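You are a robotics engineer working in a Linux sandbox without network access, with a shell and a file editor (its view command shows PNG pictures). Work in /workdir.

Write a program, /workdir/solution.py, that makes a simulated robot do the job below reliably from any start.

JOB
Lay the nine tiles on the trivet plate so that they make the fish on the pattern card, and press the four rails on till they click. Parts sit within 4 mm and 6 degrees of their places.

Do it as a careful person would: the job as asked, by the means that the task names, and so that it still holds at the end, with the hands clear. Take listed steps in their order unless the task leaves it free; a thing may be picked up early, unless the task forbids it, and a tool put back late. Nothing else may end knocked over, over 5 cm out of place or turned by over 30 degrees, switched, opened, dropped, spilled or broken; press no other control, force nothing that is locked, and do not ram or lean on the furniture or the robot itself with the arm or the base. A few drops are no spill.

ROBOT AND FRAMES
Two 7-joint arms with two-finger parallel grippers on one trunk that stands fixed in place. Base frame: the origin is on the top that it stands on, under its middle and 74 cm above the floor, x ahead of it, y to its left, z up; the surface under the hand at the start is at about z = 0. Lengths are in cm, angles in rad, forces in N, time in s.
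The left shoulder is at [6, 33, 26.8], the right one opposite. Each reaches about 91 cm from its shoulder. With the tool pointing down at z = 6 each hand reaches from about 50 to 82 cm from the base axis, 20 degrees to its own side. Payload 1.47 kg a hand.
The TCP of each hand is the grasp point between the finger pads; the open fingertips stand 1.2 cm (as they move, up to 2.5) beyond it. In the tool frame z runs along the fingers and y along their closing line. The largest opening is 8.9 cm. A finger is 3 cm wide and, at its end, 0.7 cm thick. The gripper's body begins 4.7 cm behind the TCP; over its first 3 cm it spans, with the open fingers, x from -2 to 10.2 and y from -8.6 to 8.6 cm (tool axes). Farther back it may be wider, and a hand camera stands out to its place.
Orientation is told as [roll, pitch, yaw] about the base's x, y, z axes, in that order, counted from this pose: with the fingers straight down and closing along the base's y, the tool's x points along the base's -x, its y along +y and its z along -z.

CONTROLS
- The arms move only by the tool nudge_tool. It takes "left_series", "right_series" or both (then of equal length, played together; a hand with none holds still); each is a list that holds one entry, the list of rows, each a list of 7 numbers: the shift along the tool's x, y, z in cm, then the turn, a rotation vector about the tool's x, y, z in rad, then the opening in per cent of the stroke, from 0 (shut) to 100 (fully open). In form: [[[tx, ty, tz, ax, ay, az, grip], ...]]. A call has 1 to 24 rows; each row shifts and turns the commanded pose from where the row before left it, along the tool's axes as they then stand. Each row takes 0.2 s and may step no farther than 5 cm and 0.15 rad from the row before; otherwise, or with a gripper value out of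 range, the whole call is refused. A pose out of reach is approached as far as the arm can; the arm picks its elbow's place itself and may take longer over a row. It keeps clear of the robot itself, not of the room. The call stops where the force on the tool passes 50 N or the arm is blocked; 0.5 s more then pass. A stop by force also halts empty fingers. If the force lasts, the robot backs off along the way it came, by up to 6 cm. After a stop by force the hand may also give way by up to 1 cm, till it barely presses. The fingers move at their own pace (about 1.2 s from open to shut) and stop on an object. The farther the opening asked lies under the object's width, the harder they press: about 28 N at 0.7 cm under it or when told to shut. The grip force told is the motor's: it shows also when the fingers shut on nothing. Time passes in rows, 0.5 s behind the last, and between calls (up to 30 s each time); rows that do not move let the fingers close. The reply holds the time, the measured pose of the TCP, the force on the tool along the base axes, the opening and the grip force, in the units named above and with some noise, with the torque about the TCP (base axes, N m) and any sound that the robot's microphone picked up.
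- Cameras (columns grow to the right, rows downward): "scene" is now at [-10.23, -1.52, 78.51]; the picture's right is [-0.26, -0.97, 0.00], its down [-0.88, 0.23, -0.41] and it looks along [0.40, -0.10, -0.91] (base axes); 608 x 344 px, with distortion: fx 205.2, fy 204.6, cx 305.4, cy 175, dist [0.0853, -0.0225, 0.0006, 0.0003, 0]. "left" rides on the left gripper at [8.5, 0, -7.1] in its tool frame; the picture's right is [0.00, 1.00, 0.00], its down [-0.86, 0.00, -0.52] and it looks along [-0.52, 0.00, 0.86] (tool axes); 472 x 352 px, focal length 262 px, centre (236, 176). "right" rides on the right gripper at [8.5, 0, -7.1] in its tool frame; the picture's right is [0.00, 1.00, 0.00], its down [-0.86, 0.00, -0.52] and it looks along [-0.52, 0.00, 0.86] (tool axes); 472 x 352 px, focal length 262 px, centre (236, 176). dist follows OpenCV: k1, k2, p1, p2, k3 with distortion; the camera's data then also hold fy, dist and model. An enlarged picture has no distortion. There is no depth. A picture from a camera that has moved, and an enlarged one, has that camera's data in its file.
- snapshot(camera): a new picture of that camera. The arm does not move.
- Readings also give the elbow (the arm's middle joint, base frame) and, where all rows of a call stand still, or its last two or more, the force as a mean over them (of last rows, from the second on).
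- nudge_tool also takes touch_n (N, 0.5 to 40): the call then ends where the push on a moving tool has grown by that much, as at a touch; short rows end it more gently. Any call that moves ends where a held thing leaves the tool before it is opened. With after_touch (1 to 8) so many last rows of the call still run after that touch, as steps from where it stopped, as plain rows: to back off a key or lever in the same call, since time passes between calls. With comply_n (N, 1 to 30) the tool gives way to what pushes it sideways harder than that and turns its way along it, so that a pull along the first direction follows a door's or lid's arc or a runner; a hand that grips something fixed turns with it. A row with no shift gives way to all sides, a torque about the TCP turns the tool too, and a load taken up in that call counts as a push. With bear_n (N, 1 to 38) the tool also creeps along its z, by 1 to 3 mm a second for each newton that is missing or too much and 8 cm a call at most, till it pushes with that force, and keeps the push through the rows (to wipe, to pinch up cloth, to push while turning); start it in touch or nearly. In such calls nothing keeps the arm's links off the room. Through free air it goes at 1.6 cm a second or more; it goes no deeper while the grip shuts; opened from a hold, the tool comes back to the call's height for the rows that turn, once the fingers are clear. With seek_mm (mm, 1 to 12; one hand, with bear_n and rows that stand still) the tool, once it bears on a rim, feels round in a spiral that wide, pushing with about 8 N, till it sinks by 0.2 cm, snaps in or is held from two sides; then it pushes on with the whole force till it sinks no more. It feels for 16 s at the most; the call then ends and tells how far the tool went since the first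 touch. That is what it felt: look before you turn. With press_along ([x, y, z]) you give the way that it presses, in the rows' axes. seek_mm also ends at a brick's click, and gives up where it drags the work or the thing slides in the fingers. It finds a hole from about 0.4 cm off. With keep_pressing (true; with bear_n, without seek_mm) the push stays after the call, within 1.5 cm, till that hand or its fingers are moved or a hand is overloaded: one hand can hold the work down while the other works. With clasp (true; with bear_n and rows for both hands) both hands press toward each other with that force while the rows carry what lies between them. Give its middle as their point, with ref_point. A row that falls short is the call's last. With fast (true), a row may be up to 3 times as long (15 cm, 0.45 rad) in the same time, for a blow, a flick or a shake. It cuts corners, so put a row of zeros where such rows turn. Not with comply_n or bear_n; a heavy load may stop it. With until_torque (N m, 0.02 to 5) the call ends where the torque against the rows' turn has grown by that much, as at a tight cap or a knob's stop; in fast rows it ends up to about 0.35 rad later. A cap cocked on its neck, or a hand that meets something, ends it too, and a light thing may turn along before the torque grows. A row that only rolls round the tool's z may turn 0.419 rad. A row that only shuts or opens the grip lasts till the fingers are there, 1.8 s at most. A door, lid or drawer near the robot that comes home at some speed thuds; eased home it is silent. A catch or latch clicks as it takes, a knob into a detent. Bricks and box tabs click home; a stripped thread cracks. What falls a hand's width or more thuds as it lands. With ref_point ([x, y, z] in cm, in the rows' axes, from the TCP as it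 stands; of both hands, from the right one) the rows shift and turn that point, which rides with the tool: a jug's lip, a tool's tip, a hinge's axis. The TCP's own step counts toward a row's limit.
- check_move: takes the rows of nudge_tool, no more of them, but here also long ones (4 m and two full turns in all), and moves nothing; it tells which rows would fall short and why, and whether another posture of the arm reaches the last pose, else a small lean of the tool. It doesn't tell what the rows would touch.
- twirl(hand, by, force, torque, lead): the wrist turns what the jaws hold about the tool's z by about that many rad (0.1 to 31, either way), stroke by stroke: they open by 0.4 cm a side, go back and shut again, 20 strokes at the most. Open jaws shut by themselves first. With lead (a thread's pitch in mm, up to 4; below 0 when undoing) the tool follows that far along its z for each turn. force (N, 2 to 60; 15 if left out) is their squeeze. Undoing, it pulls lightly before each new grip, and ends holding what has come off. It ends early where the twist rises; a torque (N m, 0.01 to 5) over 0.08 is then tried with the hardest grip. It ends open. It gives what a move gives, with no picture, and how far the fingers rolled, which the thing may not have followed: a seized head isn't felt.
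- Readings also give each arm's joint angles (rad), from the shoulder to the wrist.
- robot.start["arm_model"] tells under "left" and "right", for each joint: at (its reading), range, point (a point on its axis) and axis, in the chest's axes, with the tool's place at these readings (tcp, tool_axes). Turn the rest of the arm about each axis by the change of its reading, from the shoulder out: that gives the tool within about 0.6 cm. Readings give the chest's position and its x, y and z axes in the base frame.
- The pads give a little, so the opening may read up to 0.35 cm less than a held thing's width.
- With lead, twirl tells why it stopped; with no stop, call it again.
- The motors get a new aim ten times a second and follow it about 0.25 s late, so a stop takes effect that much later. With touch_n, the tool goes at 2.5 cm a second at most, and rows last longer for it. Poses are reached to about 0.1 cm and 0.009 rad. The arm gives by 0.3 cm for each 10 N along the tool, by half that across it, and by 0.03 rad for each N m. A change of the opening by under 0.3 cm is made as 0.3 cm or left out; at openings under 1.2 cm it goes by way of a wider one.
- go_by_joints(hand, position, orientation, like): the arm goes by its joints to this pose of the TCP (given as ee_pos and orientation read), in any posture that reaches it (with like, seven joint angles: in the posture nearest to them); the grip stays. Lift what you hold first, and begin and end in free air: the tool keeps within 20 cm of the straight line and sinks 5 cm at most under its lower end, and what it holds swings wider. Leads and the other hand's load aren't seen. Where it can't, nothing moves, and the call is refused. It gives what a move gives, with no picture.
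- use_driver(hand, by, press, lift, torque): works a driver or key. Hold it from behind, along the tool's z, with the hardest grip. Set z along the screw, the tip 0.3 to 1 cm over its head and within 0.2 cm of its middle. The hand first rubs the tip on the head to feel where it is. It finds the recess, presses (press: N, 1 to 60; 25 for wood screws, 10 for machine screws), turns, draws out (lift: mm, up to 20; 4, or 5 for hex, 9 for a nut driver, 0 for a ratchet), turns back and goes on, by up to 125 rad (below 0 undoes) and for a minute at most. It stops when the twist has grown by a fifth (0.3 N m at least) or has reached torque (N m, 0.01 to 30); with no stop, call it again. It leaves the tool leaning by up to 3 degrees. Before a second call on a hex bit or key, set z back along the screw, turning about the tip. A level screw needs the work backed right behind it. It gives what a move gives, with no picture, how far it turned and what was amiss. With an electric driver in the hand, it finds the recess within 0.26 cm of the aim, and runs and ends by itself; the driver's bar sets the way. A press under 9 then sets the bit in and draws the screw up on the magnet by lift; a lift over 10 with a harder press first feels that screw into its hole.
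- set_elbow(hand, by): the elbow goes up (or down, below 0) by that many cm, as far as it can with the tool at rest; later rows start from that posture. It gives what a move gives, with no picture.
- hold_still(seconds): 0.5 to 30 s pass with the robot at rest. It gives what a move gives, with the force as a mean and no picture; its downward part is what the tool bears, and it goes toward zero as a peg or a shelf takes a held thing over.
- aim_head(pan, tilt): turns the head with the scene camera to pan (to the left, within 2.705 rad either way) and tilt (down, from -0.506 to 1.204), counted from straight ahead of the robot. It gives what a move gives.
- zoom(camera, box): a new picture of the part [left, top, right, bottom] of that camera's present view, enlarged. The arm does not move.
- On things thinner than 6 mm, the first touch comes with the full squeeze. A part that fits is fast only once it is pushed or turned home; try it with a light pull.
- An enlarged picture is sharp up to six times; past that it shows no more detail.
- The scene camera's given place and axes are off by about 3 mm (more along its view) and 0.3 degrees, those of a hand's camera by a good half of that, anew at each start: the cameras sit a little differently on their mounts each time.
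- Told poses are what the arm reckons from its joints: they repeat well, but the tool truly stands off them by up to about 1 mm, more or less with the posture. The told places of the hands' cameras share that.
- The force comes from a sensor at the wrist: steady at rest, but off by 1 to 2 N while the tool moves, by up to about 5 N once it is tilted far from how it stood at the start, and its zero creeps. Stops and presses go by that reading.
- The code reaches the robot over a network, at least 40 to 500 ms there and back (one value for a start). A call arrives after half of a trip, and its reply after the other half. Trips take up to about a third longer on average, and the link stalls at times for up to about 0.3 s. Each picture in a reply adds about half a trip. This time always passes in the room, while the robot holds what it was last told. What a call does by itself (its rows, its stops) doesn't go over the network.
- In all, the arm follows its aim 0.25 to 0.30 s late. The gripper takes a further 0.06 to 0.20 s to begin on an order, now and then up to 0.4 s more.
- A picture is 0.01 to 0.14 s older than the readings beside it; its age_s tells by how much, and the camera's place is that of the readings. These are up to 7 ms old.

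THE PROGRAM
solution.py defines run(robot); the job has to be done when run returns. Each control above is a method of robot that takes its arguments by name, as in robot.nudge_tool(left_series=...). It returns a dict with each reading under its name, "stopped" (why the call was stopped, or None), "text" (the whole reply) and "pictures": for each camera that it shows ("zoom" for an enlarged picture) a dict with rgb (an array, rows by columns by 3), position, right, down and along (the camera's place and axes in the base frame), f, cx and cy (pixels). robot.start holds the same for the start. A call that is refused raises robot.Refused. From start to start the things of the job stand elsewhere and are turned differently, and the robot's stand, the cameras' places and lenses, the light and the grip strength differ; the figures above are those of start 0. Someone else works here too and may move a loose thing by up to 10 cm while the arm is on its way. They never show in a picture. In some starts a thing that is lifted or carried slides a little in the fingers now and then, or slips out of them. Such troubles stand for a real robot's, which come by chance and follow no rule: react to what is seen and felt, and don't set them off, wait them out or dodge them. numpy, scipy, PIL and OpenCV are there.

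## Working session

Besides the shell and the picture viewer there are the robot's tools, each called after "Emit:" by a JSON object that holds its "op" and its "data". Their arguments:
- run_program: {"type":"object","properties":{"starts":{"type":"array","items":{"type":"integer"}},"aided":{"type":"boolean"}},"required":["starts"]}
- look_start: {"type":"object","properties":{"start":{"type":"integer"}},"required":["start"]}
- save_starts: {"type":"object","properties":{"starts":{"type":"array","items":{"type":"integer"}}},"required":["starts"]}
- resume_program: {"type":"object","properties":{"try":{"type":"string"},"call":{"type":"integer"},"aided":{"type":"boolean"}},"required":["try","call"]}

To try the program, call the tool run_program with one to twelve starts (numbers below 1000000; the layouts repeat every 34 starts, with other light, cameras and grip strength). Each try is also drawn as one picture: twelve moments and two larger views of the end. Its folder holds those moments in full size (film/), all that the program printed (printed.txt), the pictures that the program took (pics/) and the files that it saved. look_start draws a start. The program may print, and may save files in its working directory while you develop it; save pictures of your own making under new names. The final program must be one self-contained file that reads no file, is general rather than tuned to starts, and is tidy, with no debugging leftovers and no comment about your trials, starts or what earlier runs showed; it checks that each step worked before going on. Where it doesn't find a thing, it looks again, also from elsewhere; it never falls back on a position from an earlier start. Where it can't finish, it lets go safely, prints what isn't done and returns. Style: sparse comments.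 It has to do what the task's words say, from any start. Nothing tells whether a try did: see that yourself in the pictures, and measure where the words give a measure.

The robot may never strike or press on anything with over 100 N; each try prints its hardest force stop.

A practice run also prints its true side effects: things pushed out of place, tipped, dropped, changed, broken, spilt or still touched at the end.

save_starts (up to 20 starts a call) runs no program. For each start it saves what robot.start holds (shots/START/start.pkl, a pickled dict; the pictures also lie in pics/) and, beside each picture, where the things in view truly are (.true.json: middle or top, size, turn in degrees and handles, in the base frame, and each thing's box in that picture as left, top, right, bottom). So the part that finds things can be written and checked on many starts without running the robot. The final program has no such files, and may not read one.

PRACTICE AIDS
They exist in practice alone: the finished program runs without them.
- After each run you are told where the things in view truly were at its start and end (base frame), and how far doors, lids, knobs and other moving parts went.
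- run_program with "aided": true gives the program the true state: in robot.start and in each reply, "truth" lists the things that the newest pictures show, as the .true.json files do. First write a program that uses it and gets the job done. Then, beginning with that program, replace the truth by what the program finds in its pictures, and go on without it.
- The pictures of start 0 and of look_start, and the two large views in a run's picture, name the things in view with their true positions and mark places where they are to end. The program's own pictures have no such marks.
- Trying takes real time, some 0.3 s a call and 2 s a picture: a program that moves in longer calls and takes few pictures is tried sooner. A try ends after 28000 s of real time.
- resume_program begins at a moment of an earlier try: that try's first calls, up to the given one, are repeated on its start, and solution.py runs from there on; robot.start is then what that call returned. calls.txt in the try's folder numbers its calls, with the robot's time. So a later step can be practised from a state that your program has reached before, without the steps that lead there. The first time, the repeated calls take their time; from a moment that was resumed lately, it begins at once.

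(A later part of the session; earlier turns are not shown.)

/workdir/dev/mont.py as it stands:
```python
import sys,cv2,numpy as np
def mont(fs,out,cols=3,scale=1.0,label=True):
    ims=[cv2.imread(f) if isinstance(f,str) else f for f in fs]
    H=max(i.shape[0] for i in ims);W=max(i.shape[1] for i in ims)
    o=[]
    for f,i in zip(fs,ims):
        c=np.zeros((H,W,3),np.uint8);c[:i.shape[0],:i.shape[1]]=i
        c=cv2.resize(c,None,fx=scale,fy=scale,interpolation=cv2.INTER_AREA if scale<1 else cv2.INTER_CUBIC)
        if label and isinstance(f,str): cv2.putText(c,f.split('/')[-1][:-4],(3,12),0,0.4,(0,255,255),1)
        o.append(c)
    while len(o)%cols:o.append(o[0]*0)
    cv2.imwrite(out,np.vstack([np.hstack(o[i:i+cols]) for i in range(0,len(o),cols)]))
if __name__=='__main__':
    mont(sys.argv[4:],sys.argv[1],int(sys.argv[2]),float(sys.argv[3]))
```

```bash
cd /workdir && cat src/10_motion.py src/30_rig.py
```

```text
"""Lays the nine tiles on the trivet plate after the pattern card and presses the four rails on."""
import contextlib
import heapq
import itertools
from collections import Counter, namedtuple

import cv2
import numpy as np
from scipy import ndimage
from scipy.optimize import least_squares
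from scipy.spatial import ConvexHull
from scipy.spatial.transform import Rotation

HANDS = ("left", "right")
DOWN = np.diag([-1.0, 1.0, -1.0])
UP = np.array([0.0, 0.0, 1.0])
STROKE, FINGER_HALF = 8.89, 1.5
CAMERA_AT = np.array([8.5, 0.0, -7.1])
CAMERA_TILT = 0.543

# Balls over the links: which frame, along the link, along the joint's axis, radius.
LINK_BALLS = [(0, -7, 0, 5.2), (0, 0, 1.5, 5.8), (1, 0, 7.5, 5.6), (1, 6, 7.5, 5.4), (1, 13, 7, 5.2), (1, 14, 1, 5.2),
              (1, 19, 0, 5.2), (1, 25, 0, 5.4), (2, 0, -1.5, 5.6), (4, 0, -8.0, 5.2), (3, -31, -7.5, 5.2),
              (3, -26, -4, 5.4), (3, -20, 0, 4.8), (3, -14, 0, 4.6), (5, -8, 3, 5.0), (5, 0, 5.5, 4.8),
              (5, 0, -1, 5.2), (6, 0, 0, 5.0)]
LINK_RADII = np.array([b[3] for b in LINK_BALLS])

CARD_LEAN = np.radians(30)
CARD_FOOT, CARD_HALF, CARD_TOP, CARD_BACK = -9.9, 21.0, 27.0, 10.0
CARD_PICTURE, CARD_SCALE = (-7.5, 14.0), 1.15
BORDER, FACE_SCALE = 7.06, 0.993
PATTERN_SCALE, PATTERN_HALF = 25, 195
SQUARE = np.array([(-1, -1), (1, -1), (1, 1), (-1, 1)], float)
TABLE_LOW, TABLE_HIGH = (-25, -85), (95, 85)

LEVEL, RAISED, ANYHOW = [0, 1, 5], [0, 1, 2, 5], [0, 1, 2, 3, 4, 5]

THICKNESS, TILE_SIDE, PITCH = 1.2, 5.0, 5.1
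CELLS = np.array([(x, y) for y in (1, 0, -1) for x in (-1, 0, 1)], float)
PLATE_HALF, PLATE_TOP, PIN_LINE = 9.8, 0.9, 8.75
LAID_TOP = PLATE_TOP + THICKNESS
RAIL_WIDTH, HOLE_RADIUS = 2.1, 0.35
RAIL_HALF, RAIL_HOLES = (7.65, 9.8), (5.05, 6.05)
PINS = np.vstack([SQUARE * (PIN_LINE, RAIL_HOLES[0]), SQUARE * (RAIL_HOLES[1], PIN_LINE)])


def wrap(a):
    return (a + np.pi) % (2 * np.pi) - np.pi


def unit(a):
    return np.array([np.cos(a), np.sin(a)])


def turn2(a):
    return np.array([[np.cos(a), -np.sin(a)], [np.sin(a), np.cos(a)]])


def turn3(a):
    return Rotation.from_rotvec([0, 0, a]).as_matrix()


def compose(a, b):
    """Planar pose b, given in the frame a, in the frame that a is given in."""
    return np.r_[a[:2] + turn2(a[2]) @ np.asarray(b[:2]), wrap(a[2] + b[2])]


def relative(a, b):
    return np.r_[turn2(-a[2]) @ (np.asarray(b[:2]) - a[:2]), wrap(b[2] - a[2])]


def tool_axes(yaw, pitch=0.0):
    """Tool axes for a yaw about the vertical and a pitch about the closing line."""
    yaw, pitch = np.broadcast_arrays(yaw, pitch)
    angles = np.stack([pitch.ravel(), yaw.ravel()], 1)
    return (Rotation.from_euler("yz", angles).as_matrix() @ DOWN).reshape(yaw.shape + (3, 3))


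def tip_length(opening):
    """How far the fingertips stand beyond the TCP."""
    return float(np.interp(opening, [0, 0.8, 2.1, 3.6, 5.0, 6.2, 7.6, 8.9],
                           [2.44, 2.48, 2.51, 2.45, 2.27, 2.05, 1.69, 1.19]))


def box_distance(d):
    return np.linalg.norm(np.maximum(d, 0), axis=-1) + np.minimum(d.max(-1), 0)


def segment_distance(points, a, b):
    ab = b - a
    t = np.clip((points - a) @ ab / max(ab @ ab, 1e-9), 0, 1)
    return np.linalg.norm(points - a - t[..., None] * ab, axis=-1)


def gripper_balls(opening):
    """Balls (x, y, z, radius) in the tool frame that cover the gripper and its camera."""
    knuckle = np.interp(opening, [0, 2.7, 5.5, 8.9], [5.2, 6.5, 7.6, 8.7])
    knuckle_z = np.interp(opening, [0, 2.7, 5.5, 8.9], [-4.0, -4.6, -5.4, -6.9])
    tip = tip_length(opening)
    balls = [(9.4, 0, -8.1, 2.3), (6.2, 0, -10.5, 1.0), (-4.2, 0, -9.0, 1.9), (-4.2, 0, -10.8, 1.9),
             (0, 0, -16.5, 4.1), (0, 0, -19.5, 4.3), (0, 0, -24.0, 4.8), (0, 0, -27.0, 4.8), (0, -4.2, -16.7, 1.5)]
    for s in (-1, 1):
        balls += [(0, s * (knuckle - 0.9), knuckle_z, 1.2), (0, s * (opening / 2 + 1.0), tip - 4.0, 1.7),
                  (0, s * (opening / 2 + 0.5), tip - 1.4, 1.5), (0, s * 2.0, -9.0, 3.3), (0, s * 1.3, -13.0, 3.8)]
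        balls += [(x, s * y, -5.9, 1.4) for x in (-1.5, 1.5) for y in (1.3, 3.8)]
    return np.array(balls, float)


class Arm:
    """Kinematics of one arm, for many postures at once."""

    def __init__(self, start, hand):
        model = start["arm_model"][hand]
        chest, origin = np.array(start["chest axes"]).T, np.array(start["chest position"])
        self.zero = np.array(model["at"])
        self.low, self.high = np.array(model["range"]).T
        self.points = np.array(model["point"]) @ chest.T + origin
        axes = np.array(model["axis"]) @ chest.T
        self.axes = axes / np.linalg.norm(axes, axis=1)[:, None]
        self.cross = np.array([np.cross(np.eye(3), a) for a in self.axes])
        self.tcp = chest @ model["tcp"] + origin
        self.tool = Rotation.from_matrix(chest @ np.array(model["tool_axes"]).T).as_matrix()
        self.base = self.points[0, :2]
        self.sense = np.sign(self.axes[0, 2])

    def forward(self, q):
        q = np.atleast_2d(q)
        d = (q - self.zero)[..., None, None]
        steps = np.eye(3) + np.sin(d) * self.cross + (1 - np.cos(d)) * (self.cross @ self.cross)
        R, t = np.tile(np.eye(3), (len(q), 1, 1)), np.zeros((len(q), 3))
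        points, axes = np.empty((2, len(q), 7, 3))
        for i in range(7):
            points[:, i], axes[:, i] = R @ self.points[i] + t, R @ self.axes[i]
            R = R @ steps[:, i]
            t = points[:, i] - R @ self.points[i]
        return R @ self.tcp + t, R @ self.tool, points, axes

    def inverse(self, q, p, R, rounds):
        """Least joint motion from q toward the poses; also tells which were reached."""
        for k in range(rounds + 1):
            at, axes_now, points, axes = self.forward(q)
            turn = Rotation.from_matrix(R @ axes_now.transpose(0, 2, 1)).as_rotvec()
            error = np.concatenate([(p - at) / 30, turn], 1)
            if k == rounds or np.abs(error).max() < 5e-4:
                return q, np.abs(error).max(1) < 4e-3
            J = np.concatenate([np.cross(axes, at[:, None] - points) / 30, axes], 2)
            JJ = J.transpose(0, 2, 1) @ J + 5e-4 * np.eye(6)
            dq = (J @ np.linalg.solve(JJ, error[..., None]))[..., 0]
            dq *= np.minimum(1, 0.5 / (np.abs(dq).max(1, keepdims=True) + 1e-9))
            q = np.clip(q + dq, self.low + 0.03, self.high - 0.03)

    def postures(self, p, R):
        """Distinct postures that reach a pose."""
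        offset = p[:2] - self.base
        azimuth = self.sense * np.arctan2(offset[1], offset[0])
        lean = np.interp(np.linalg.norm(offset), [25, 45, 75], [-0.4, 0.2, 1.0])
        seeds = [(azimuth, lean, 0, 2.0, 0, 1.0, 0)]
        seeds += [(azimuth + s * u, side, -s * u, 2.0, 0, 1.0, 0) for s in (-1, 1)
                  for u, side in ((0.4, lean), (0.8, lean), (0.5, 0.6), (1.0, 0.5), (1.0, 1.0), (1.5, 0.4), (1.5, 0.9))]
        q = np.array(seeds, float)
        q[:, 0] = np.clip(wrap(q[:, 0]), -3, 3)
        twist = self.forward(q)[1].transpose(0, 2, 1) @ R
        roll = np.arctan2(twist[:, 1, 0] - twist[:, 0, 1], twist[:, 0, 0] + twist[:, 1, 1])
        q[:, 6] = roll * np.sign(self.axes[6] @ self.tool[:, 2])
        other = q[np.abs(q[:, 6]) > 2.0] * [1, 1, 1, 1, 1, 1, -1]
        q, reached = self.inverse(np.vstack([q, other]), p, R, 25)
        found = []
        for one in q[reached]:
            if all(np.abs(one - f).max() > 0.2 for f in found):
                found.append(one)
        return np.array(found).reshape(-1, 7)

    def strain(self, q):
        """Grows toward the joints' ends, with a swung elbow and with a stretched arm."""
        margin = np.minimum(q - self.low, self.high - q)
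        return (8 * np.maximum(0.3 - margin, 0).sum(-1) + 0.8 * np.abs(q[..., 4])
                + 0.15 * np.abs(q[..., 2]) + 7 * np.maximum(1.0 - q[..., 3], 0))

    def balls(self, q):
        """Centres of the balls that cover the links (radii in LINK_BALLS), and the tool's pose."""
        p, R, points, axes = self.forward(q)
        upper = self.sense * axes[:, 2]
        fore = self.sense * axes[:, 4]
        frames = ((points[:, 0], np.broadcast_to(UP, p.shape), axes[:, 1]), (points[:, 0], upper, axes[:, 1]),
                  (points[:, 3], upper, axes[:, 3]), (points[:, 4], fore, axes[:, 3]),
                  (points[:, 3], fore, axes[:, 3]), (points[:, 4], fore, axes[:, 5]),
                  (p - 24.7 * R[:, :, 2], -R[:, :, 2], axes[:, 5]))
        centres = [frames[k][0] + along * frames[k][1] + self.sense * side * frames[k][2]
                   for k, along, side, _ in LINK_BALLS]
        return np.stack(centres, 1), p, R


class Room:
    """What the arms have to keep clear of: the card, the wall behind it, the camera post and each other."""

    def __init__(self, start):
        self.arms = {h: Arm(start, h) for h in HANDS}
        self.joints = {h: np.array(start[h + "_joint angles"]) for h in HANDS}
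        self.card = self.rest = None

    def place_card(self, card):
        self.card = card
        self.rest = self.rest or {h: self.resting_posture(h) for h in HANDS}

    def card_distance(self, points):
        local = (points[..., :2] - self.card[:2]) @ turn2(self.card[2])
        front = (CARD_FOOT - local[..., 1]) * np.cos(CARD_LEAN) + points[..., 2] * np.sin(CARD_LEAN)
        face = np.maximum(front, points[..., 2] - CARD_TOP)
        card = box_distance(np.stack([face, np.abs(local[..., 0]) - CARD_HALF], -1))
        wall = CARD_BACK - 0.08 * np.abs(local[..., 0]) - local[..., 1]
        return np.minimum(card, wall)

    @staticmethod
    def post_distance(points):
        foot = box_distance(np.stack([np.linalg.norm(points[..., :2], axis=-1) - 5.0, points[..., 2] - 4.2], -1))
        bracket = box_distance(np.abs(points - [-3.1, 0, 8.9]) - [10.8, 2.7, 1.2])
        neck = segment_distance(points, np.array([0, 0, 5.0]), np.array([0, 0, 6.0])) - 3.5
        pole = segment_distance(points, np.array([0, 0, 10.0]), np.array([-16.0, 0, 72])) - 2.2
        head = np.linalg.norm(points - [-14, 0, 78], axis=-1) - 10
        return np.minimum.reduce([foot, bracket, neck, pole, head])

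    def fixed_distance(self, points):
        columns = [segment_distance(points, np.r_[arm.base, 0], np.r_[arm.base, 20]) - 6.2 for arm in self.arms.values()]
        return np.minimum.reduce([self.card_distance(points), self.post_distance(points), *columns])

    def body_balls(self, hand, q, opening):
        links, p, R = self.arms[hand].balls(q)
        balls = gripper_balls(opening)
        tool = p[:, None] + balls[:, :3] @ R.transpose(0, 2, 1)
        return np.concatenate([links, tool], 1), np.r_[LINK_RADII, balls[:, 3]]

    def clearance(self, hand, q, opening, others):
        """Free space round the arm in each posture: to the room, and to the robot itself with the other arm so posed."""
        points, radii = self.body_balls(hand, q, opening)
        links, upper = len(LINK_RADII), 8
        room = (points[:, :links + 1, 2] - radii[:links + 1] - 1).min(1)
        slack = np.where(np.arange(len(radii)) < links, 1.5, 0)
        room = np.minimum(room, (self.card_distance(points) - radii - slack).min(1))
        body = self.post_distance(points)
        for h, arm in self.arms.items():
            column = segment_distance(points, np.r_[arm.base, 0], np.r_[arm.base, 20]) - 4.8
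            if h == hand:
                column[:, :upper] = np.inf
                gaps = np.linalg.norm(points[:, links - 4:, None] - points[:, None, :upper], axis=-1)
                column[:, links - 4:] = np.minimum(column[:, links - 4:], (gaps - LINK_RADII[:upper]).min(-1))
            else:
                centres, sizes = self.body_balls(h, others[h], STROKE)
                squares = (points ** 2).sum(-1)[..., None] + (centres[0] ** 2).sum(-1) - 2 * points @ centres[0].T
                column = np.minimum(column, (np.sqrt(np.maximum(squares, 0)) - sizes).min(-1))
            body = np.minimum(body, column)
        return room, (body - radii).min(1)

    def resting_posture(self, hand):
        """Hand held high and out of the way: swung round to the back, or leaning back where the wall stands close."""
        arm = self.arms[hand]
        side = np.sign(arm.base[1])
        swung = [(first, -0.2, arm.sense * side * azimuth - first, 0.7, 0, np.pi - 0.9, 1.5)
                 for first in np.linspace(-2.8, 2.8, 29) for azimuth in np.arange(1.0, 2.7, 0.2)]
        leaning = [(-arm.sense * side * azimuth, -0.8, 0, 1.6, 0, np.pi - 0.8, 1.5) for azimuth in np.arange(0, 1.5, 0.15)]
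        q = np.array([posture for posture in swung if abs(posture[2]) < 2.8] + leaning)
        working = np.array([-arm.sense * side * 0.9, 0, 0, 1.6, 0, np.pi - 1.6, 0])
        way = np.linspace(working, q, 8)[2:]
        points, radii = self.body_balls(hand, way.reshape(-1, 7), STROKE)
        wall = (self.card_distance(points) - radii).min(1).reshape(len(way), -1)
        bulge = (points[-len(q):, 3, :2] - arm.base) @ unit(-side * 0.9)
        cost = (np.maximum(10 - wall[-1], 0) + 5 * np.maximum(4 - wall.min(0), 0) + np.abs(q[:, 0] + q[:, 2])
                + np.where(q[:, 1] < -0.5, 6, np.maximum(bulge, -5) + 0.5 * np.abs(q[:, [0, 2]]).sum(1)))
        return q[cost.argmin()]


class Setback(Exception):
    """A step did not work out; the caller may try it another way."""


class Rig:
    """The robot's controls, with poses as arrays and moves checked against the room."""

    def __init__(self, robot):
        self.robot = robot
        self.room = Room(robot.start)
        self.state = dict(robot.start)
        self.reply = robot.start
        self.grip = {h: 100.0 for h in HANDS}
        self.mount = {h: np.zeros(6) for h in HANDS}
        self.head = None
        self.heard_click = False
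        self.random = np.random.default_rng(0)

    def call(self, name, **arguments):
        try:
            self.reply = getattr(self.robot, name)(**arguments)
        except self.robot.Refused as refusal:
            raise Setback(f"{name} refused: {refusal}") from None
        self.state.update(self.reply)
        self.heard_click |= any(sound in str(self.reply.get("heard")) for sound in ("snap", "click"))
        print("DEV heard", self.reply["heard"], name, self.state["t"]) if self.reply.get("heard") else 0  # DEV
        for h in HANDS:
            self.room.joints[h] = np.array(self.state[h + "_joint angles"])
        return self.reply

    def pose(self, hand):
        R = Rotation.from_euler("xyz", self.state[hand + "_orientation"]).as_matrix() @ DOWN
        return np.array(self.state[hand + "_ee_pos"]), R

    def opening(self, hand):
        return self.state[hand + "_opening"]

    def rows(self, hand, poses, step, turn=0.14):
        p, R = self.pose(hand)
        rows = []
        for goal, axes in poses:
            twist = Rotation.from_matrix(R.T @ axes).as_rotvec()
            n = int(np.ceil(max(np.linalg.norm(goal - p) / step, np.linalg.norm(twist) / turn, 1e-6)))
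            for _ in range(n):
                rows.append([*map(float, R.T @ (goal - p) / n), *map(float, twist / n), self.grip[hand]])
                R = R @ Rotation.from_rotvec(twist / n).as_matrix()
            p = goal
        return rows

    def nudge(self, hand, rows, **options):
        """Plays the rows; returns why they were stopped, if they were."""
        for i in range(0, len(rows), 24):
            if self.call("nudge_tool", **{hand + "_series": [rows[i:i + 24]]}, **options)["stopped"]:
                return self.reply["stopped"]
        return None

    def glide(self, hand, poses, step=4.0, **options):
        return self.nudge(hand, self.rows(hand, poses, step), **options)

    def shift(self, hand, by, step=4.0, **options):
        p, R = self.pose(hand)
        return self.glide(hand, [(p + by, R)], step, **options)

    def set_opening(self, hand, opening):
        grip = float(np.clip(100 * opening / STROKE, 0, 100))
        if grip != self.grip[hand] or abs(self.opening(hand) - opening) > 0.3:
            self.grip[hand] = grip
            self.nudge(hand, [[0, 0, 0, 0, 0, 0, grip]])

    def travel(self, hand, goal):
        """Goes by the joints to a posture, on a way that is clear."""
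        arm = self.room.arms[hand]
        for _ in range(3):
            start, rest = self.room.joints[hand], self.room.rest[hand]
            way = self.find_way(hand, start, goal)
            if way is None:
                out, back = self.find_way(hand, start, rest), self.find_way(hand, rest, goal)
                if out is None or back is None:
                    raise Setback(f"no clear way for the {hand} arm")
                way = out + back[1:]
            for q in [q for a, b in zip(way, way[1:]) for q in self.split_leg(arm, a, b)]:
                self.go(hand, q)
                joints = arm.forward([q, self.room.joints[hand]])[2]
                print("DEV ASTRAY", hand, q.round(2), self.room.joints[hand].round(2)) if np.abs(joints[0] - joints[1]).max() > 3 else 0  # DEV
                if np.abs(joints[0] - joints[1]).max() > 4 and q is not goal:
                    break
            else:
                return
        raise Setback(f"the {hand} arm does not keep to its way")

    def go(self, hand, q, halvings=2):
        """One leg by the joints; where that is refused, by halves, and at last in a straight line."""
        arm, start = self.room.arms[hand], self.room.joints[hand]
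        p, R = (v[0] for v in arm.forward(q)[:2])
        angles = Rotation.from_matrix(R @ DOWN).as_euler("xyz")
        try:
            self.call("go_by_joints", hand=hand, position=p.tolist(), orientation=angles.tolist(), like=q.tolist())
        except Setback:
            print("DEV REFUSED", hand, self.room.joints[hand].round(2), q.round(2), p.round(0), halvings)  # DEV
            end, reached = arm.inverse(start[None], p, R, 15)
            if halvings:
                for part_way in ((start + q) / 2, q):
                    self.go(hand, part_way, halvings - 1)
            elif reached[0] and np.min(self.room.clearance(hand, np.linspace(start, end[0], 8), self.opening(hand), self.room.joints)) > 1:
                self.glide(hand, [(p, R)], 2.0)
            else:
                raise
        if self.reply["stopped"] or np.linalg.norm(self.pose(hand)[0] - p) > 1.5:
            raise Setback(f"the {hand} arm was held up: {self.reply['stopped']}")

    def split_leg(self, arm, a, b):
        t = np.linspace(0, 1, 9)[:, None]
        p = arm.forward(a + t * (b - a))[0]
        if segment_distance(p, p[0], p[-1]).max() < 12 and p[:, 2].min() > min(p[0, 2], p[-1, 2]) - 3:
            return [b]
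        return self.split_leg(arm, a, (a + b) / 2) + self.split_leg(arm, (a + b) / 2, b)

    def waypoints(self, arm, ends, count, scatter):
        """Postures to go by: the ends raised, and scattered ones with the tool hanging down."""
        p, R = arm.forward(ends)[:2]
        raised, lifted = arm.inverse(np.tile(ends, (2, 1)), np.r_[p + 10 * UP, p + 24 * UP], np.r_[R, R], 15)
        q = ends[0] + self.random.uniform(-0.1, 1.1, (count, 7)) * (ends[1] - ends[0]) + self.random.normal(0, scatter, (count, 7))
        q = np.clip(q - self.random.uniform(0, 0.6, (count, 1)) * np.eye(7)[1], arm.low + 0.1, arm.high - 0.1)
        p, R = arm.forward(q)[:2]
        yaws = np.arctan2(-R[:, 1, 0] - R[:, 0, 1], R[:, 1, 1] - R[:, 0, 0])
        q, reached = arm.inverse(q, np.c_[p[:, :2], np.clip(p[:, 2], 18, 55)], tool_axes(yaws), 12)
        return np.r_[raised[lifted], q[reached]]

    def find_way(self, hand, start, goal):
        """Postures with clear straight legs between them, or None."""
        arm, opening = self.room.arms[hand], self.opening(hand)

        def leeway(q):
            """Room, room to the robot itself, height, the wrist's distance from the first axis, and the tool's hang."""
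            at, axes, points, _ = arm.forward(q)
            wrist = np.linalg.norm(points[:, 5, :2] - arm.base, axis=1)
            return np.stack([*self.room.clearance(hand, q, opening, self.room.joints), at[:, 2], wrist, -axes[:, 2, 2]], 1)

        def clear(a, b):
            return (leeway(np.linspace(a, b, 4 + int(np.abs(b - a).max() / 0.05))) > needs).all()

        ends = np.array([start, goal])
        needs = np.minimum((3, 2, 9, 9, 0.5), leeway(ends).min(0) - (0.3, 0.3, 0.7, 0.5, 0.1))
        if clear(start, goal):
            return [start, goal]
        for count, scatter in ((30, 0.3), (150, 0.35), (600, 0.5), (1500, 0.8)):
            nodes = self.waypoints(arm, ends, count, scatter)
            nodes = np.r_[ends, nodes[(leeway(nodes) > needs + (0.5, 0.5, 0, 2, 0)).all(1)]]
            apart = np.linalg.norm((nodes[:, None] - nodes) * (1, 1, 1, 1, 0.7, 0.7, 0.3), axis=-1)
            queue, done = [(0, 0, [0])], set()
            while queue:
                _, length, way = heapq.heappop(queue)
                i = way[-1]
                if i in done or len(way) > 1 and not clear(nodes[way[-2]], nodes[i]):
                    continue
                if i == 1:
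                    return [*nodes[way[:-1]], goal]
                done.add(i)
                for j in {1, *np.argsort(apart[i])[:16].tolist()} - done:
                    heapq.heappush(queue, (length + apart[i, j] + 1.3 * apart[j, 1], length + apart[i, j] + 0.4, way + [j]))

    def best_posture(self, hand, poses, margin, opening, drop):
        """The easiest posture for any of the poses that is clear there and so much lower, as (cost, posture)."""
        arm = self.room.arms[hand]
        q = np.vstack([arm.postures(p, R) for p, R in poses])
        if not len(q):
            return np.inf, None
        at, axes = arm.forward(q)[:2]
        low, reached = arm.inverse(q, at - drop * UP, axes, 8)
        room = np.min([self.room.clearance(hand, state, opening, self.room.rest) for state in (q, low)], axis=(0, 1))
        cost = np.maximum(arm.strain(q), arm.strain(low)) + 0.1 * np.abs(q - self.room.joints[hand]).sum(1)
        cost[(room < margin) | ~reached | (drop > 0) & (np.minimum(low - arm.low, arm.high - low).min(1) < 0.1)] = np.inf
        return cost.min(), q[cost.argmin()]

    def settle(self, hand, p, R):
        """Goes to a pose, anew where the joints came to rest too far off."""
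        for _ in range(3):
            at, axes = self.pose(hand)
            if np.linalg.norm((at - p)[:2]) + 4 * abs(Rotation.from_matrix(axes @ R.T).as_rotvec()[2]) < 0.085:
                return
            self.glide(hand, [(p, R)], 2.0)

    def bear(self, hand, force, rows=()):
        """Pushes down with a force, at rest and then through the rows."""
        rest = [[0, 0, 0, 0, 0, 0, self.grip[hand]]] * 3
        return self.nudge(hand, rest + list(rows), bear_n=force, press_along=(-self.pose(hand)[1][2]).tolist())

    def feel(self, hand, by):
        """Moves slowly; tells whether it met something."""
        return self.shift(hand, by, 0.13, touch_n=4) is not None

    def look(self, hand):
        picture = self.call("snapshot", camera=hand)["pictures"][hand]
        return View(picture, self.pose(hand), self.opening(hand), self.mount[hand])

    def aim(self, pan, tilt):
        self.call("aim_head", pan=float(np.clip(pan, -2.7, 2.7)), tilt=float(np.clip(tilt, 0, 1.2)))
        self.head = self.call("snapshot", camera="scene")["pictures"]["scene"]

    def zoom(self, points):
        """An enlarged picture from the head that holds the points."""
        head = self.head
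        local = (points - head["position"]) @ np.array([head["right"], head["down"], head["along"]]).T
        lens = np.array([[head["f"], 0, head["cx"]], [0, head.get("fy", head["f"]), head["cy"]], [0, 0, 1]])
        rays = at_height(np.clip(local[:, :2] / np.maximum(local[:, 2:], 1), -1.6, 1.6), 1)
        pixels = cv2.projectPoints(rays, np.zeros(3), np.zeros(3), lens, np.array(head.get("dist", [0] * 5), float))[0][:, 0]
        size = np.array(np.shape(head["rgb"])[1::-1])
        low = np.clip(pixels.min(0), 0, size - 30)
        box = np.r_[low, np.clip(pixels.max(0), low + 30, size)]
        return View(self.call("zoom", camera="scene", box=box.astype(int).tolist())["pictures"]["zoom"])
```

```bash
cd /workdir && cat src/40_plan.py; cat runs/034_start112/printed.txt
```

```text
CARRY_GAP, HOVER = 3.1, 6.0
SHALLOW, DEEP = 0.7, 0.9

Grip = namedtuple("Grip", "offset axes")
Take = namedtuple("Take", "hand grip posture margin cost")
Plan = namedtuple("Plan", "cost margin hand grip hover goal spin bend")


class Part:
    """A tile (told by its cell) or a rail (0 short, 1 long), with the middle and the axes of its top face."""

    def __init__(self, centre, axes, tile=None, rail=None, on_edge=False):
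        self.centre, self.axes, self.tile, self.rail, self.on_edge = centre, axes, tile, rail, on_edge
        self.turns = np.arange(4) * np.pi / 2 if rail is None else np.array([0, np.pi])
        self.seat, self.clicked = None, False

    @property
    def name(self):
        return f"tile {self.tile + 1}" if self.rail is None else ("a short rail", "a long rail")[self.rail]

    @property
    def pose(self):
        return flat_pose(self.centre, self.axes)

    @property
    def thickness(self):
        return RAIL_WIDTH if self.on_edge else THICKNESS

    @property
    def width(self):
        return TILE_SIDE if self.rail is None else THICKNESS if self.on_edge else RAIL_WIDTH

    @property
    def half(self):
        return np.array([TILE_SIDE / 2 if self.rail is None else RAIL_HALF[self.rail], self.width / 2])

    def lay(self, pose, top):
        self.centre, self.axes = np.r_[pose[:2], top], turn3(pose[2])

    def lies_on(self, level):
        slack = 0.3 if self.rail is None else 0.45
        return abs(self.centre[2] - self.thickness - level) < slack and self.axes[2, 2] > np.cos(0.065)

    def distance(self, points):
        """Distance to the part and to all that is under it."""
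        local = (points - self.centre) @ self.axes
        return box_distance(np.concatenate([np.abs(local[..., :2]) - self.half, local[..., 2:]], -1))

    def tool(self, grip):
        return self.centre + self.axes @ grip.offset, self.axes @ grip.axes

    def rim(self):
        """Points round the part, in its own frame."""
        t = np.linspace(0, 1, 12, endpoint=False)[:, None, None]
        return at_height(((SQUARE + t * (np.roll(SQUARE, 1, 0) - SQUARE)) * self.half).reshape(-1, 2), 0)

    def grip(self, depth, turn, pitch=0.0, shift=0.0):
        R = tool_axes(turn, pitch)
        return Grip([shift, 0, 1.5 * abs(np.sin(pitch)) - depth] - tip_length(self.width) * R[:, 2], R)

    def any_grips(self):
        """Tool poses in the part's frame, also leaning and off the middle."""
        shifts = (0,) if self.rail is None else (0, -3.5, 3.5, -5.5, 5.5)
        return [self.grip(DEEP, *way) for way in itertools.product(self.turns, (0, -0.25, 0.25, -0.5, 0.5), shifts)]


def tool_for(grip, pose, top):
    """The tool's pose that holds a part level at a planar pose; takes one pose or many."""
    turn = Rotation.from_rotvec(pose[..., 2:] * UP).as_matrix()
    return at_height(pose[..., :2], top) + turn @ grip.offset, turn @ grip.axes


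def fingertips(p, R, opening, tip):
    """Points on the ends of the two fingers."""
    across = np.linspace(-FINGER_HALF, FINGER_HALF, 7)
    return p + [(x, s * (opening / 2 + y), tip) for x in across for s in (-1, 1) for y in (0, 0.6)] @ R.T


def carry_way(start, goal, spin, bend):
    t = np.linspace(0, 1, 20)[:, None]
    line = goal[:2] - start[:2]
    across = turn2(np.pi / 2) @ line / (np.linalg.norm(line) + 1e-6)
    turn = spin + wrap(goal[2] - start[2] - spin)
    return np.c_[start[:2] + t * line + bend * np.sin(np.pi * t) * across, start[2] + turn * np.clip(1.5 * t - 0.3, 0, 1)]


class Planner:
    """Chooses hand, grip and way for carrying a part low over the table, by playing the arm's motion through."""

    def __init__(self, room):
        self.room = room
        self.missed = []

    def margins(self, hand, q, opening):
        room, body = self.room.clearance(hand, q, opening, self.room.rest)
        return np.minimum(room, body - 0.5)

    def doubt(self, hand, p, R):
        """Cost of a grip that is like one that failed before."""
        return sum(3 * (abs(R[:, 1] @ axes[:, 1]) > 0.9) + 3 * (hand == used and R[:, 0] @ axes[:, 0] > 0.9)
                   for used, at, axes in self.missed if np.linalg.norm(p - at) < 1.5)

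    def takes(self, part, grips, distance):
        """Ways to take the part where it lies; `distance` tells what is near it."""
        found = []
        for hand, grip in itertools.product(HANDS, grips):
            p, R = part.tool(grip)
            tips = fingertips(p, R, part.width + 1.1, tip_length(part.width))
            arm = self.room.arms[hand]
            q = arm.postures(p, R) if tips[:, 2].min() > 0.1 and R[2, 2] < -0.7 else []
            if not len(q):
                continue
            room = distance(tips).min()
            margin = np.minimum(self.margins(hand, q, part.width + 1.1), 1.4 + 7 * room)
            extra = (6 * max(0.5 - room, 0) + 3 * np.arccos(-grip.axes[2, 2]) + 0.3 * np.abs(grip.offset[0])
                     + 4 * (tips - part.centre).dot(part.axes[:, 2]).min() + 4 * DEEP + self.doubt(hand, p, R))
            cost = arm.strain(q) + 2 * np.maximum(3 - margin, 0)
            found += [Take(hand, grip, q[i], margin[i], extra) for i in np.argsort(cost)[:4] if margin[i] > -0.3]
        return found

    def plans(self, part, takes, goals, top, bends=(0,)):
        """Plans for bringing the part to any of the goals, best first."""
        found = []
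        for hand, arm in self.room.arms.items():
            options = [(take, goal, spin, bend) for take in takes if take.hand == hand for goal in goals for bend in bends
                       for spin in wrap(goal[2] - part.pose[2]) + np.array([0, -2, 2]) * np.pi if abs(spin) < 4.8]
            if not options:
                continue
            ways = np.array([carry_way(part.pose, *option[1:]) for option in options])
            ways = np.concatenate([ways, ways[:, -1:]], 1)
            tops = np.r_[np.full(ways.shape[1] - 1, CARRY_GAP + part.thickness), top]
            p, R = map(np.array, zip(*(tool_for(option[0].grip, way, tops) for option, way in zip(options, ways))))
            q = np.array([option[0].posture for option in options])
            at, axes = arm.forward(q)[:2]
            hover, good = arm.inverse(q, at + HOVER * UP, axes, 8)
            track = [hover]
            for k in range(ways.shape[1]):
                q, reached = arm.inverse(q, p[:, k], R[:, k], 4)
                good &= reached & (np.minimum(q - arm.low, arm.high - q).min(1) > 0.1)
                track.append(q)
            track = np.stack(track, 1)
            for i in np.flatnonzero(good):
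                (_, grip, _, margin, extra), goal, spin, bend = options[i]
                load = np.array([placed(pose, part.rim()) for pose in ways[i, 1:]]) + (CARRY_GAP + 0.6) * UP
                margin = min(margin, self.margins(hand, track[i], part.width + 1.1).min(),
                             self.room.fixed_distance(load).min() + 1.0)
                cost = (extra + arm.strain(track[i]).max() + 2 * max(3.5 - margin, 0)
                        + 0.1 * np.abs(np.diff(track[i], axis=0)).sum() + 0.03 * abs(bend))
                found.append(Plan(cost, margin, hand, grip, hover[i], goal, spin, bend))
        return sorted(found, key=lambda plan: plan.cost)

    def routes(self, part, takes, goals, top):
        """As plans, on curved ways too where the straight ones are tight."""
        found = self.plans(part, takes, goals, top)
        if not found or found[0].margin < min(2.5, max(take.margin for take in takes) - 0.3):
            found += self.plans(part, takes, goals, top, (-16, -8, 8, 16))
        return sorted((plan for plan in found if plan.margin > -0.3), key=lambda plan: plan.cost)

    def drag(self, part, way):
        """A plan for drawing a part along with the shut fingers set on its top, or None."""
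        found = []
        for hand, yaw, pitch in itertools.product(HANDS, np.arange(8) * np.pi / 4, (0, -0.3, 0.3, -0.55, 0.55)):
            arm, R = self.room.arms[hand], tool_axes(yaw, pitch)
            offset = -R @ (-1.5 * np.sign(R[2, 0]) * (pitch != 0), 0, tip_length(0))
            q = arm.postures(part.centre + offset, R)
            if not len(q):
                continue
            hover, above = arm.inverse(q, part.centre + offset + HOVER * UP, R, 8)
            end, along = arm.inverse(q, part.centre + offset + np.r_[way, 0], R, 8)
            margin = np.min([self.margins(hand, posture, 0) for posture in (hover, q, end)], axis=0)
            cost = arm.strain(q) + 2 * np.maximum(3 - margin, 0) + 3 * abs(pitch) + self.doubt(hand, part.centre + offset, R)
            found += [Plan(cost[i], margin[i], hand, Grip(part.axes.T @ offset, part.axes.T @ R), hover[i], way, 0, 0)
                      for i in np.flatnonzero(above & along & (margin > 0))]
        return min(found, key=lambda plan: plan.cost, default=None)
Setback: no way was found to bring tile 5 to its place.
Setback: no way was found to bring tile 5 to its place.
Setback: no way was found to bring tile 5 to its place.
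Setback: no way was found to bring tile 5 to its place.
Setback: no way was found to bring tile 5 to its place.
Setback: no way was found to bring tile 2 to its place.
Setback: no way was found to bring tile 2 to its place.
Setback: no way was found to bring tile 2 to its place.
Setback: no way was found to bring tile 2 to its place.
Setback: no way was found to bring tile 4 to its place.
Setback: no way was found to bring tile 4 to its place.
Setback: no way was found to bring tile 4 to its place.
Setback: no way was found to bring tile 4 to its place.
Setback: no way was found to bring tile 4 to its place.
Setback: no way was found to bring tile 4 to its place.
Setback: no way was found to bring tile 4 to its place.
Setback: no way was found to bring tile 4 to its place.
Setback: no way was found to bring tile 6 to its place.
Setback: no way was found to bring tile 6 to its place.
Setback: no way was found to bring tile 6 to its place.
Setback: no way was found to bring tile 6 to its place.
Setback: no way was found to bring tile 6 to its place.
Setback: no way was found to bring tile 8 to its place.
Setback: no way was found to bring tile 1 to its place.
Setback: no way was found to bring tile 3 to its place.
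Setback: no way was found to bring tile 6 to its place.
Setback: no way was found to bring tile 6 to its place.
Setback: no way was found to bring tile 6 to its place.
Setback: tile 8 came down on something.
Setback: tile 8 came down on something.
Setback: tile 8 came down on something.
Setback: tile 8 came down on something.
Setback: no way was found to bring tile 1 to its place.
Setback: no way was found to bring tile 1 to its place.
Setback: no way was found to bring tile 1 to its place.
Setback: no way was found to bring tile 1 to its place.
Setback: no way was found to bring tile 1 to its place.
Setback: no way was found to bring tile 1 to its place.
Setback: no way was found to bring tile 1 to its place.
Setback: no way was found to bring tile 3 to its place.
Setback: no way was found to bring tile 3 to its place.
Not done: tile 1 is not laid; tile 4 is not laid; tile 6 is not laid; 4 of the rails are not pressed on.
```

View /workdir/runs/034_start111/film.png

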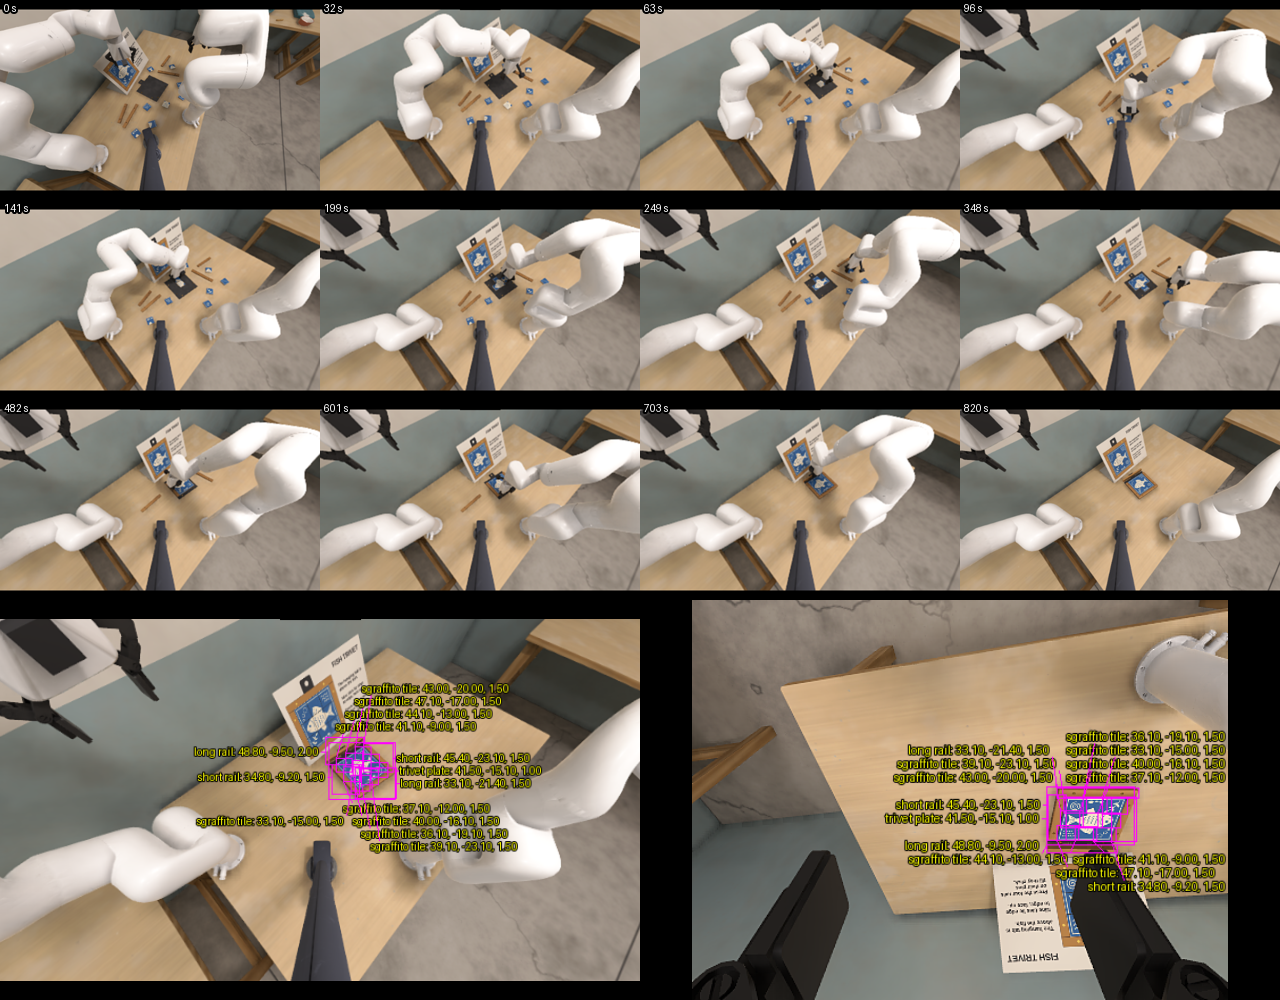

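```bash
cd /workdir && ls runs/034_start111/pics | tail -30; sed -n 370,420p runs/034_start111/calls.txt | tr '\n' ';'
```

```text
385_right.json
385_right.png
394_right.json
394_right.png
397_right.json
397_right.png
402_right.json
402_right.png
406_right.json
406_right.png
423_right.json
423_right.png
426_right.json
426_right.png
432_right.json
432_right.png
436_right.json
436_right.png
440_right.json
440_right.png
445_right.json
445_right.png
469_right.json
469_right.png
489_right.json
489_right.png
509_right.json
509_right.png
528_right.json
528_right.png
370 644.9 s nudge_tool;371 646.2 s nudge_tool;372 647.1 s nudge_tool;373 649.2 s nudge_tool;374 650.6 s go_by_joints;375 650.7 s snapshot;376 653.5 s nudge_tool;377 655.3 s go_by_joints;378 655.4 s snapshot;379 656.7 s nudge_tool;380 659.8 s nudge_tool;381 661.6 s nudge_tool;382 666.5 s nudge_tool;383 666.6 s snapshot;384 668.0 s nudge_tool;385 670.1 s nudge_tool;386 671.2 s nudge_tool;387 671.4 s snapshot;388 672.8 s nudge_tool;389 674.8 s nudge_tool;390 675.9 s nudge_tool;391 676.1 s snapshot;392 677.4 s nudge_tool;393 678.4 s nudge_tool;394 680.4 s nudge_tool;395 681.5 s nudge_tool;396 681.7 s snapshot;397 683.0 s nudge_tool;398 685.0 s nudge_tool;399 686.3 s nudge_tool;400 687.4 s nudge_tool;401 688.8 s nudge_tool;402 689.9 s go_by_joints;403 690.8 s nudge_tool;404 694.4 s nudge_tool;405 696.0 s nudge_tool;406 697.8 s nudge_tool;407 699.6 s nudge_tool;408 701.3 s nudge_tool;409 703.0 s nudge_tool;410 704.3 s nudge_tool;411 705.6 s nudge_tool;412 706.6 s go_by_joints;413 707.5 s nudge_tool;414 711.3 s nudge_tool;415 712.6 s nudge_tool;416 713.5 s nudge_tool;417 715.6 s nudge_tool;418 716.8 s go_by_joints;419 717.0 s snapshot;420 720.0 s nudge_tool;
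```

```bash
cd /workdir && P=runs/034_start111/pics; python dev/mont.py tmp/m.png 3 1 $P/423_right.png $P/426_right.png $P/432_right.png $P/436_right.png $P/440_right.png $P/445_right.png $P/469_right.png $P/489_right.png $P/528_right.png; cat $P/445_right.json | head -40 | tr '\n' ' '
```

```text
{"position": [52.51, -17.95, 13.34], "right": [-0.7964, -0.6047, -0.0041], "down": [-0.5189, 0.6798, 0.5182], "along": [-0.3106, 0.4148, -0.8552], "f": 261.5, "cx": 236.0, "cy": 176.0, "age_s": 0.016}
```

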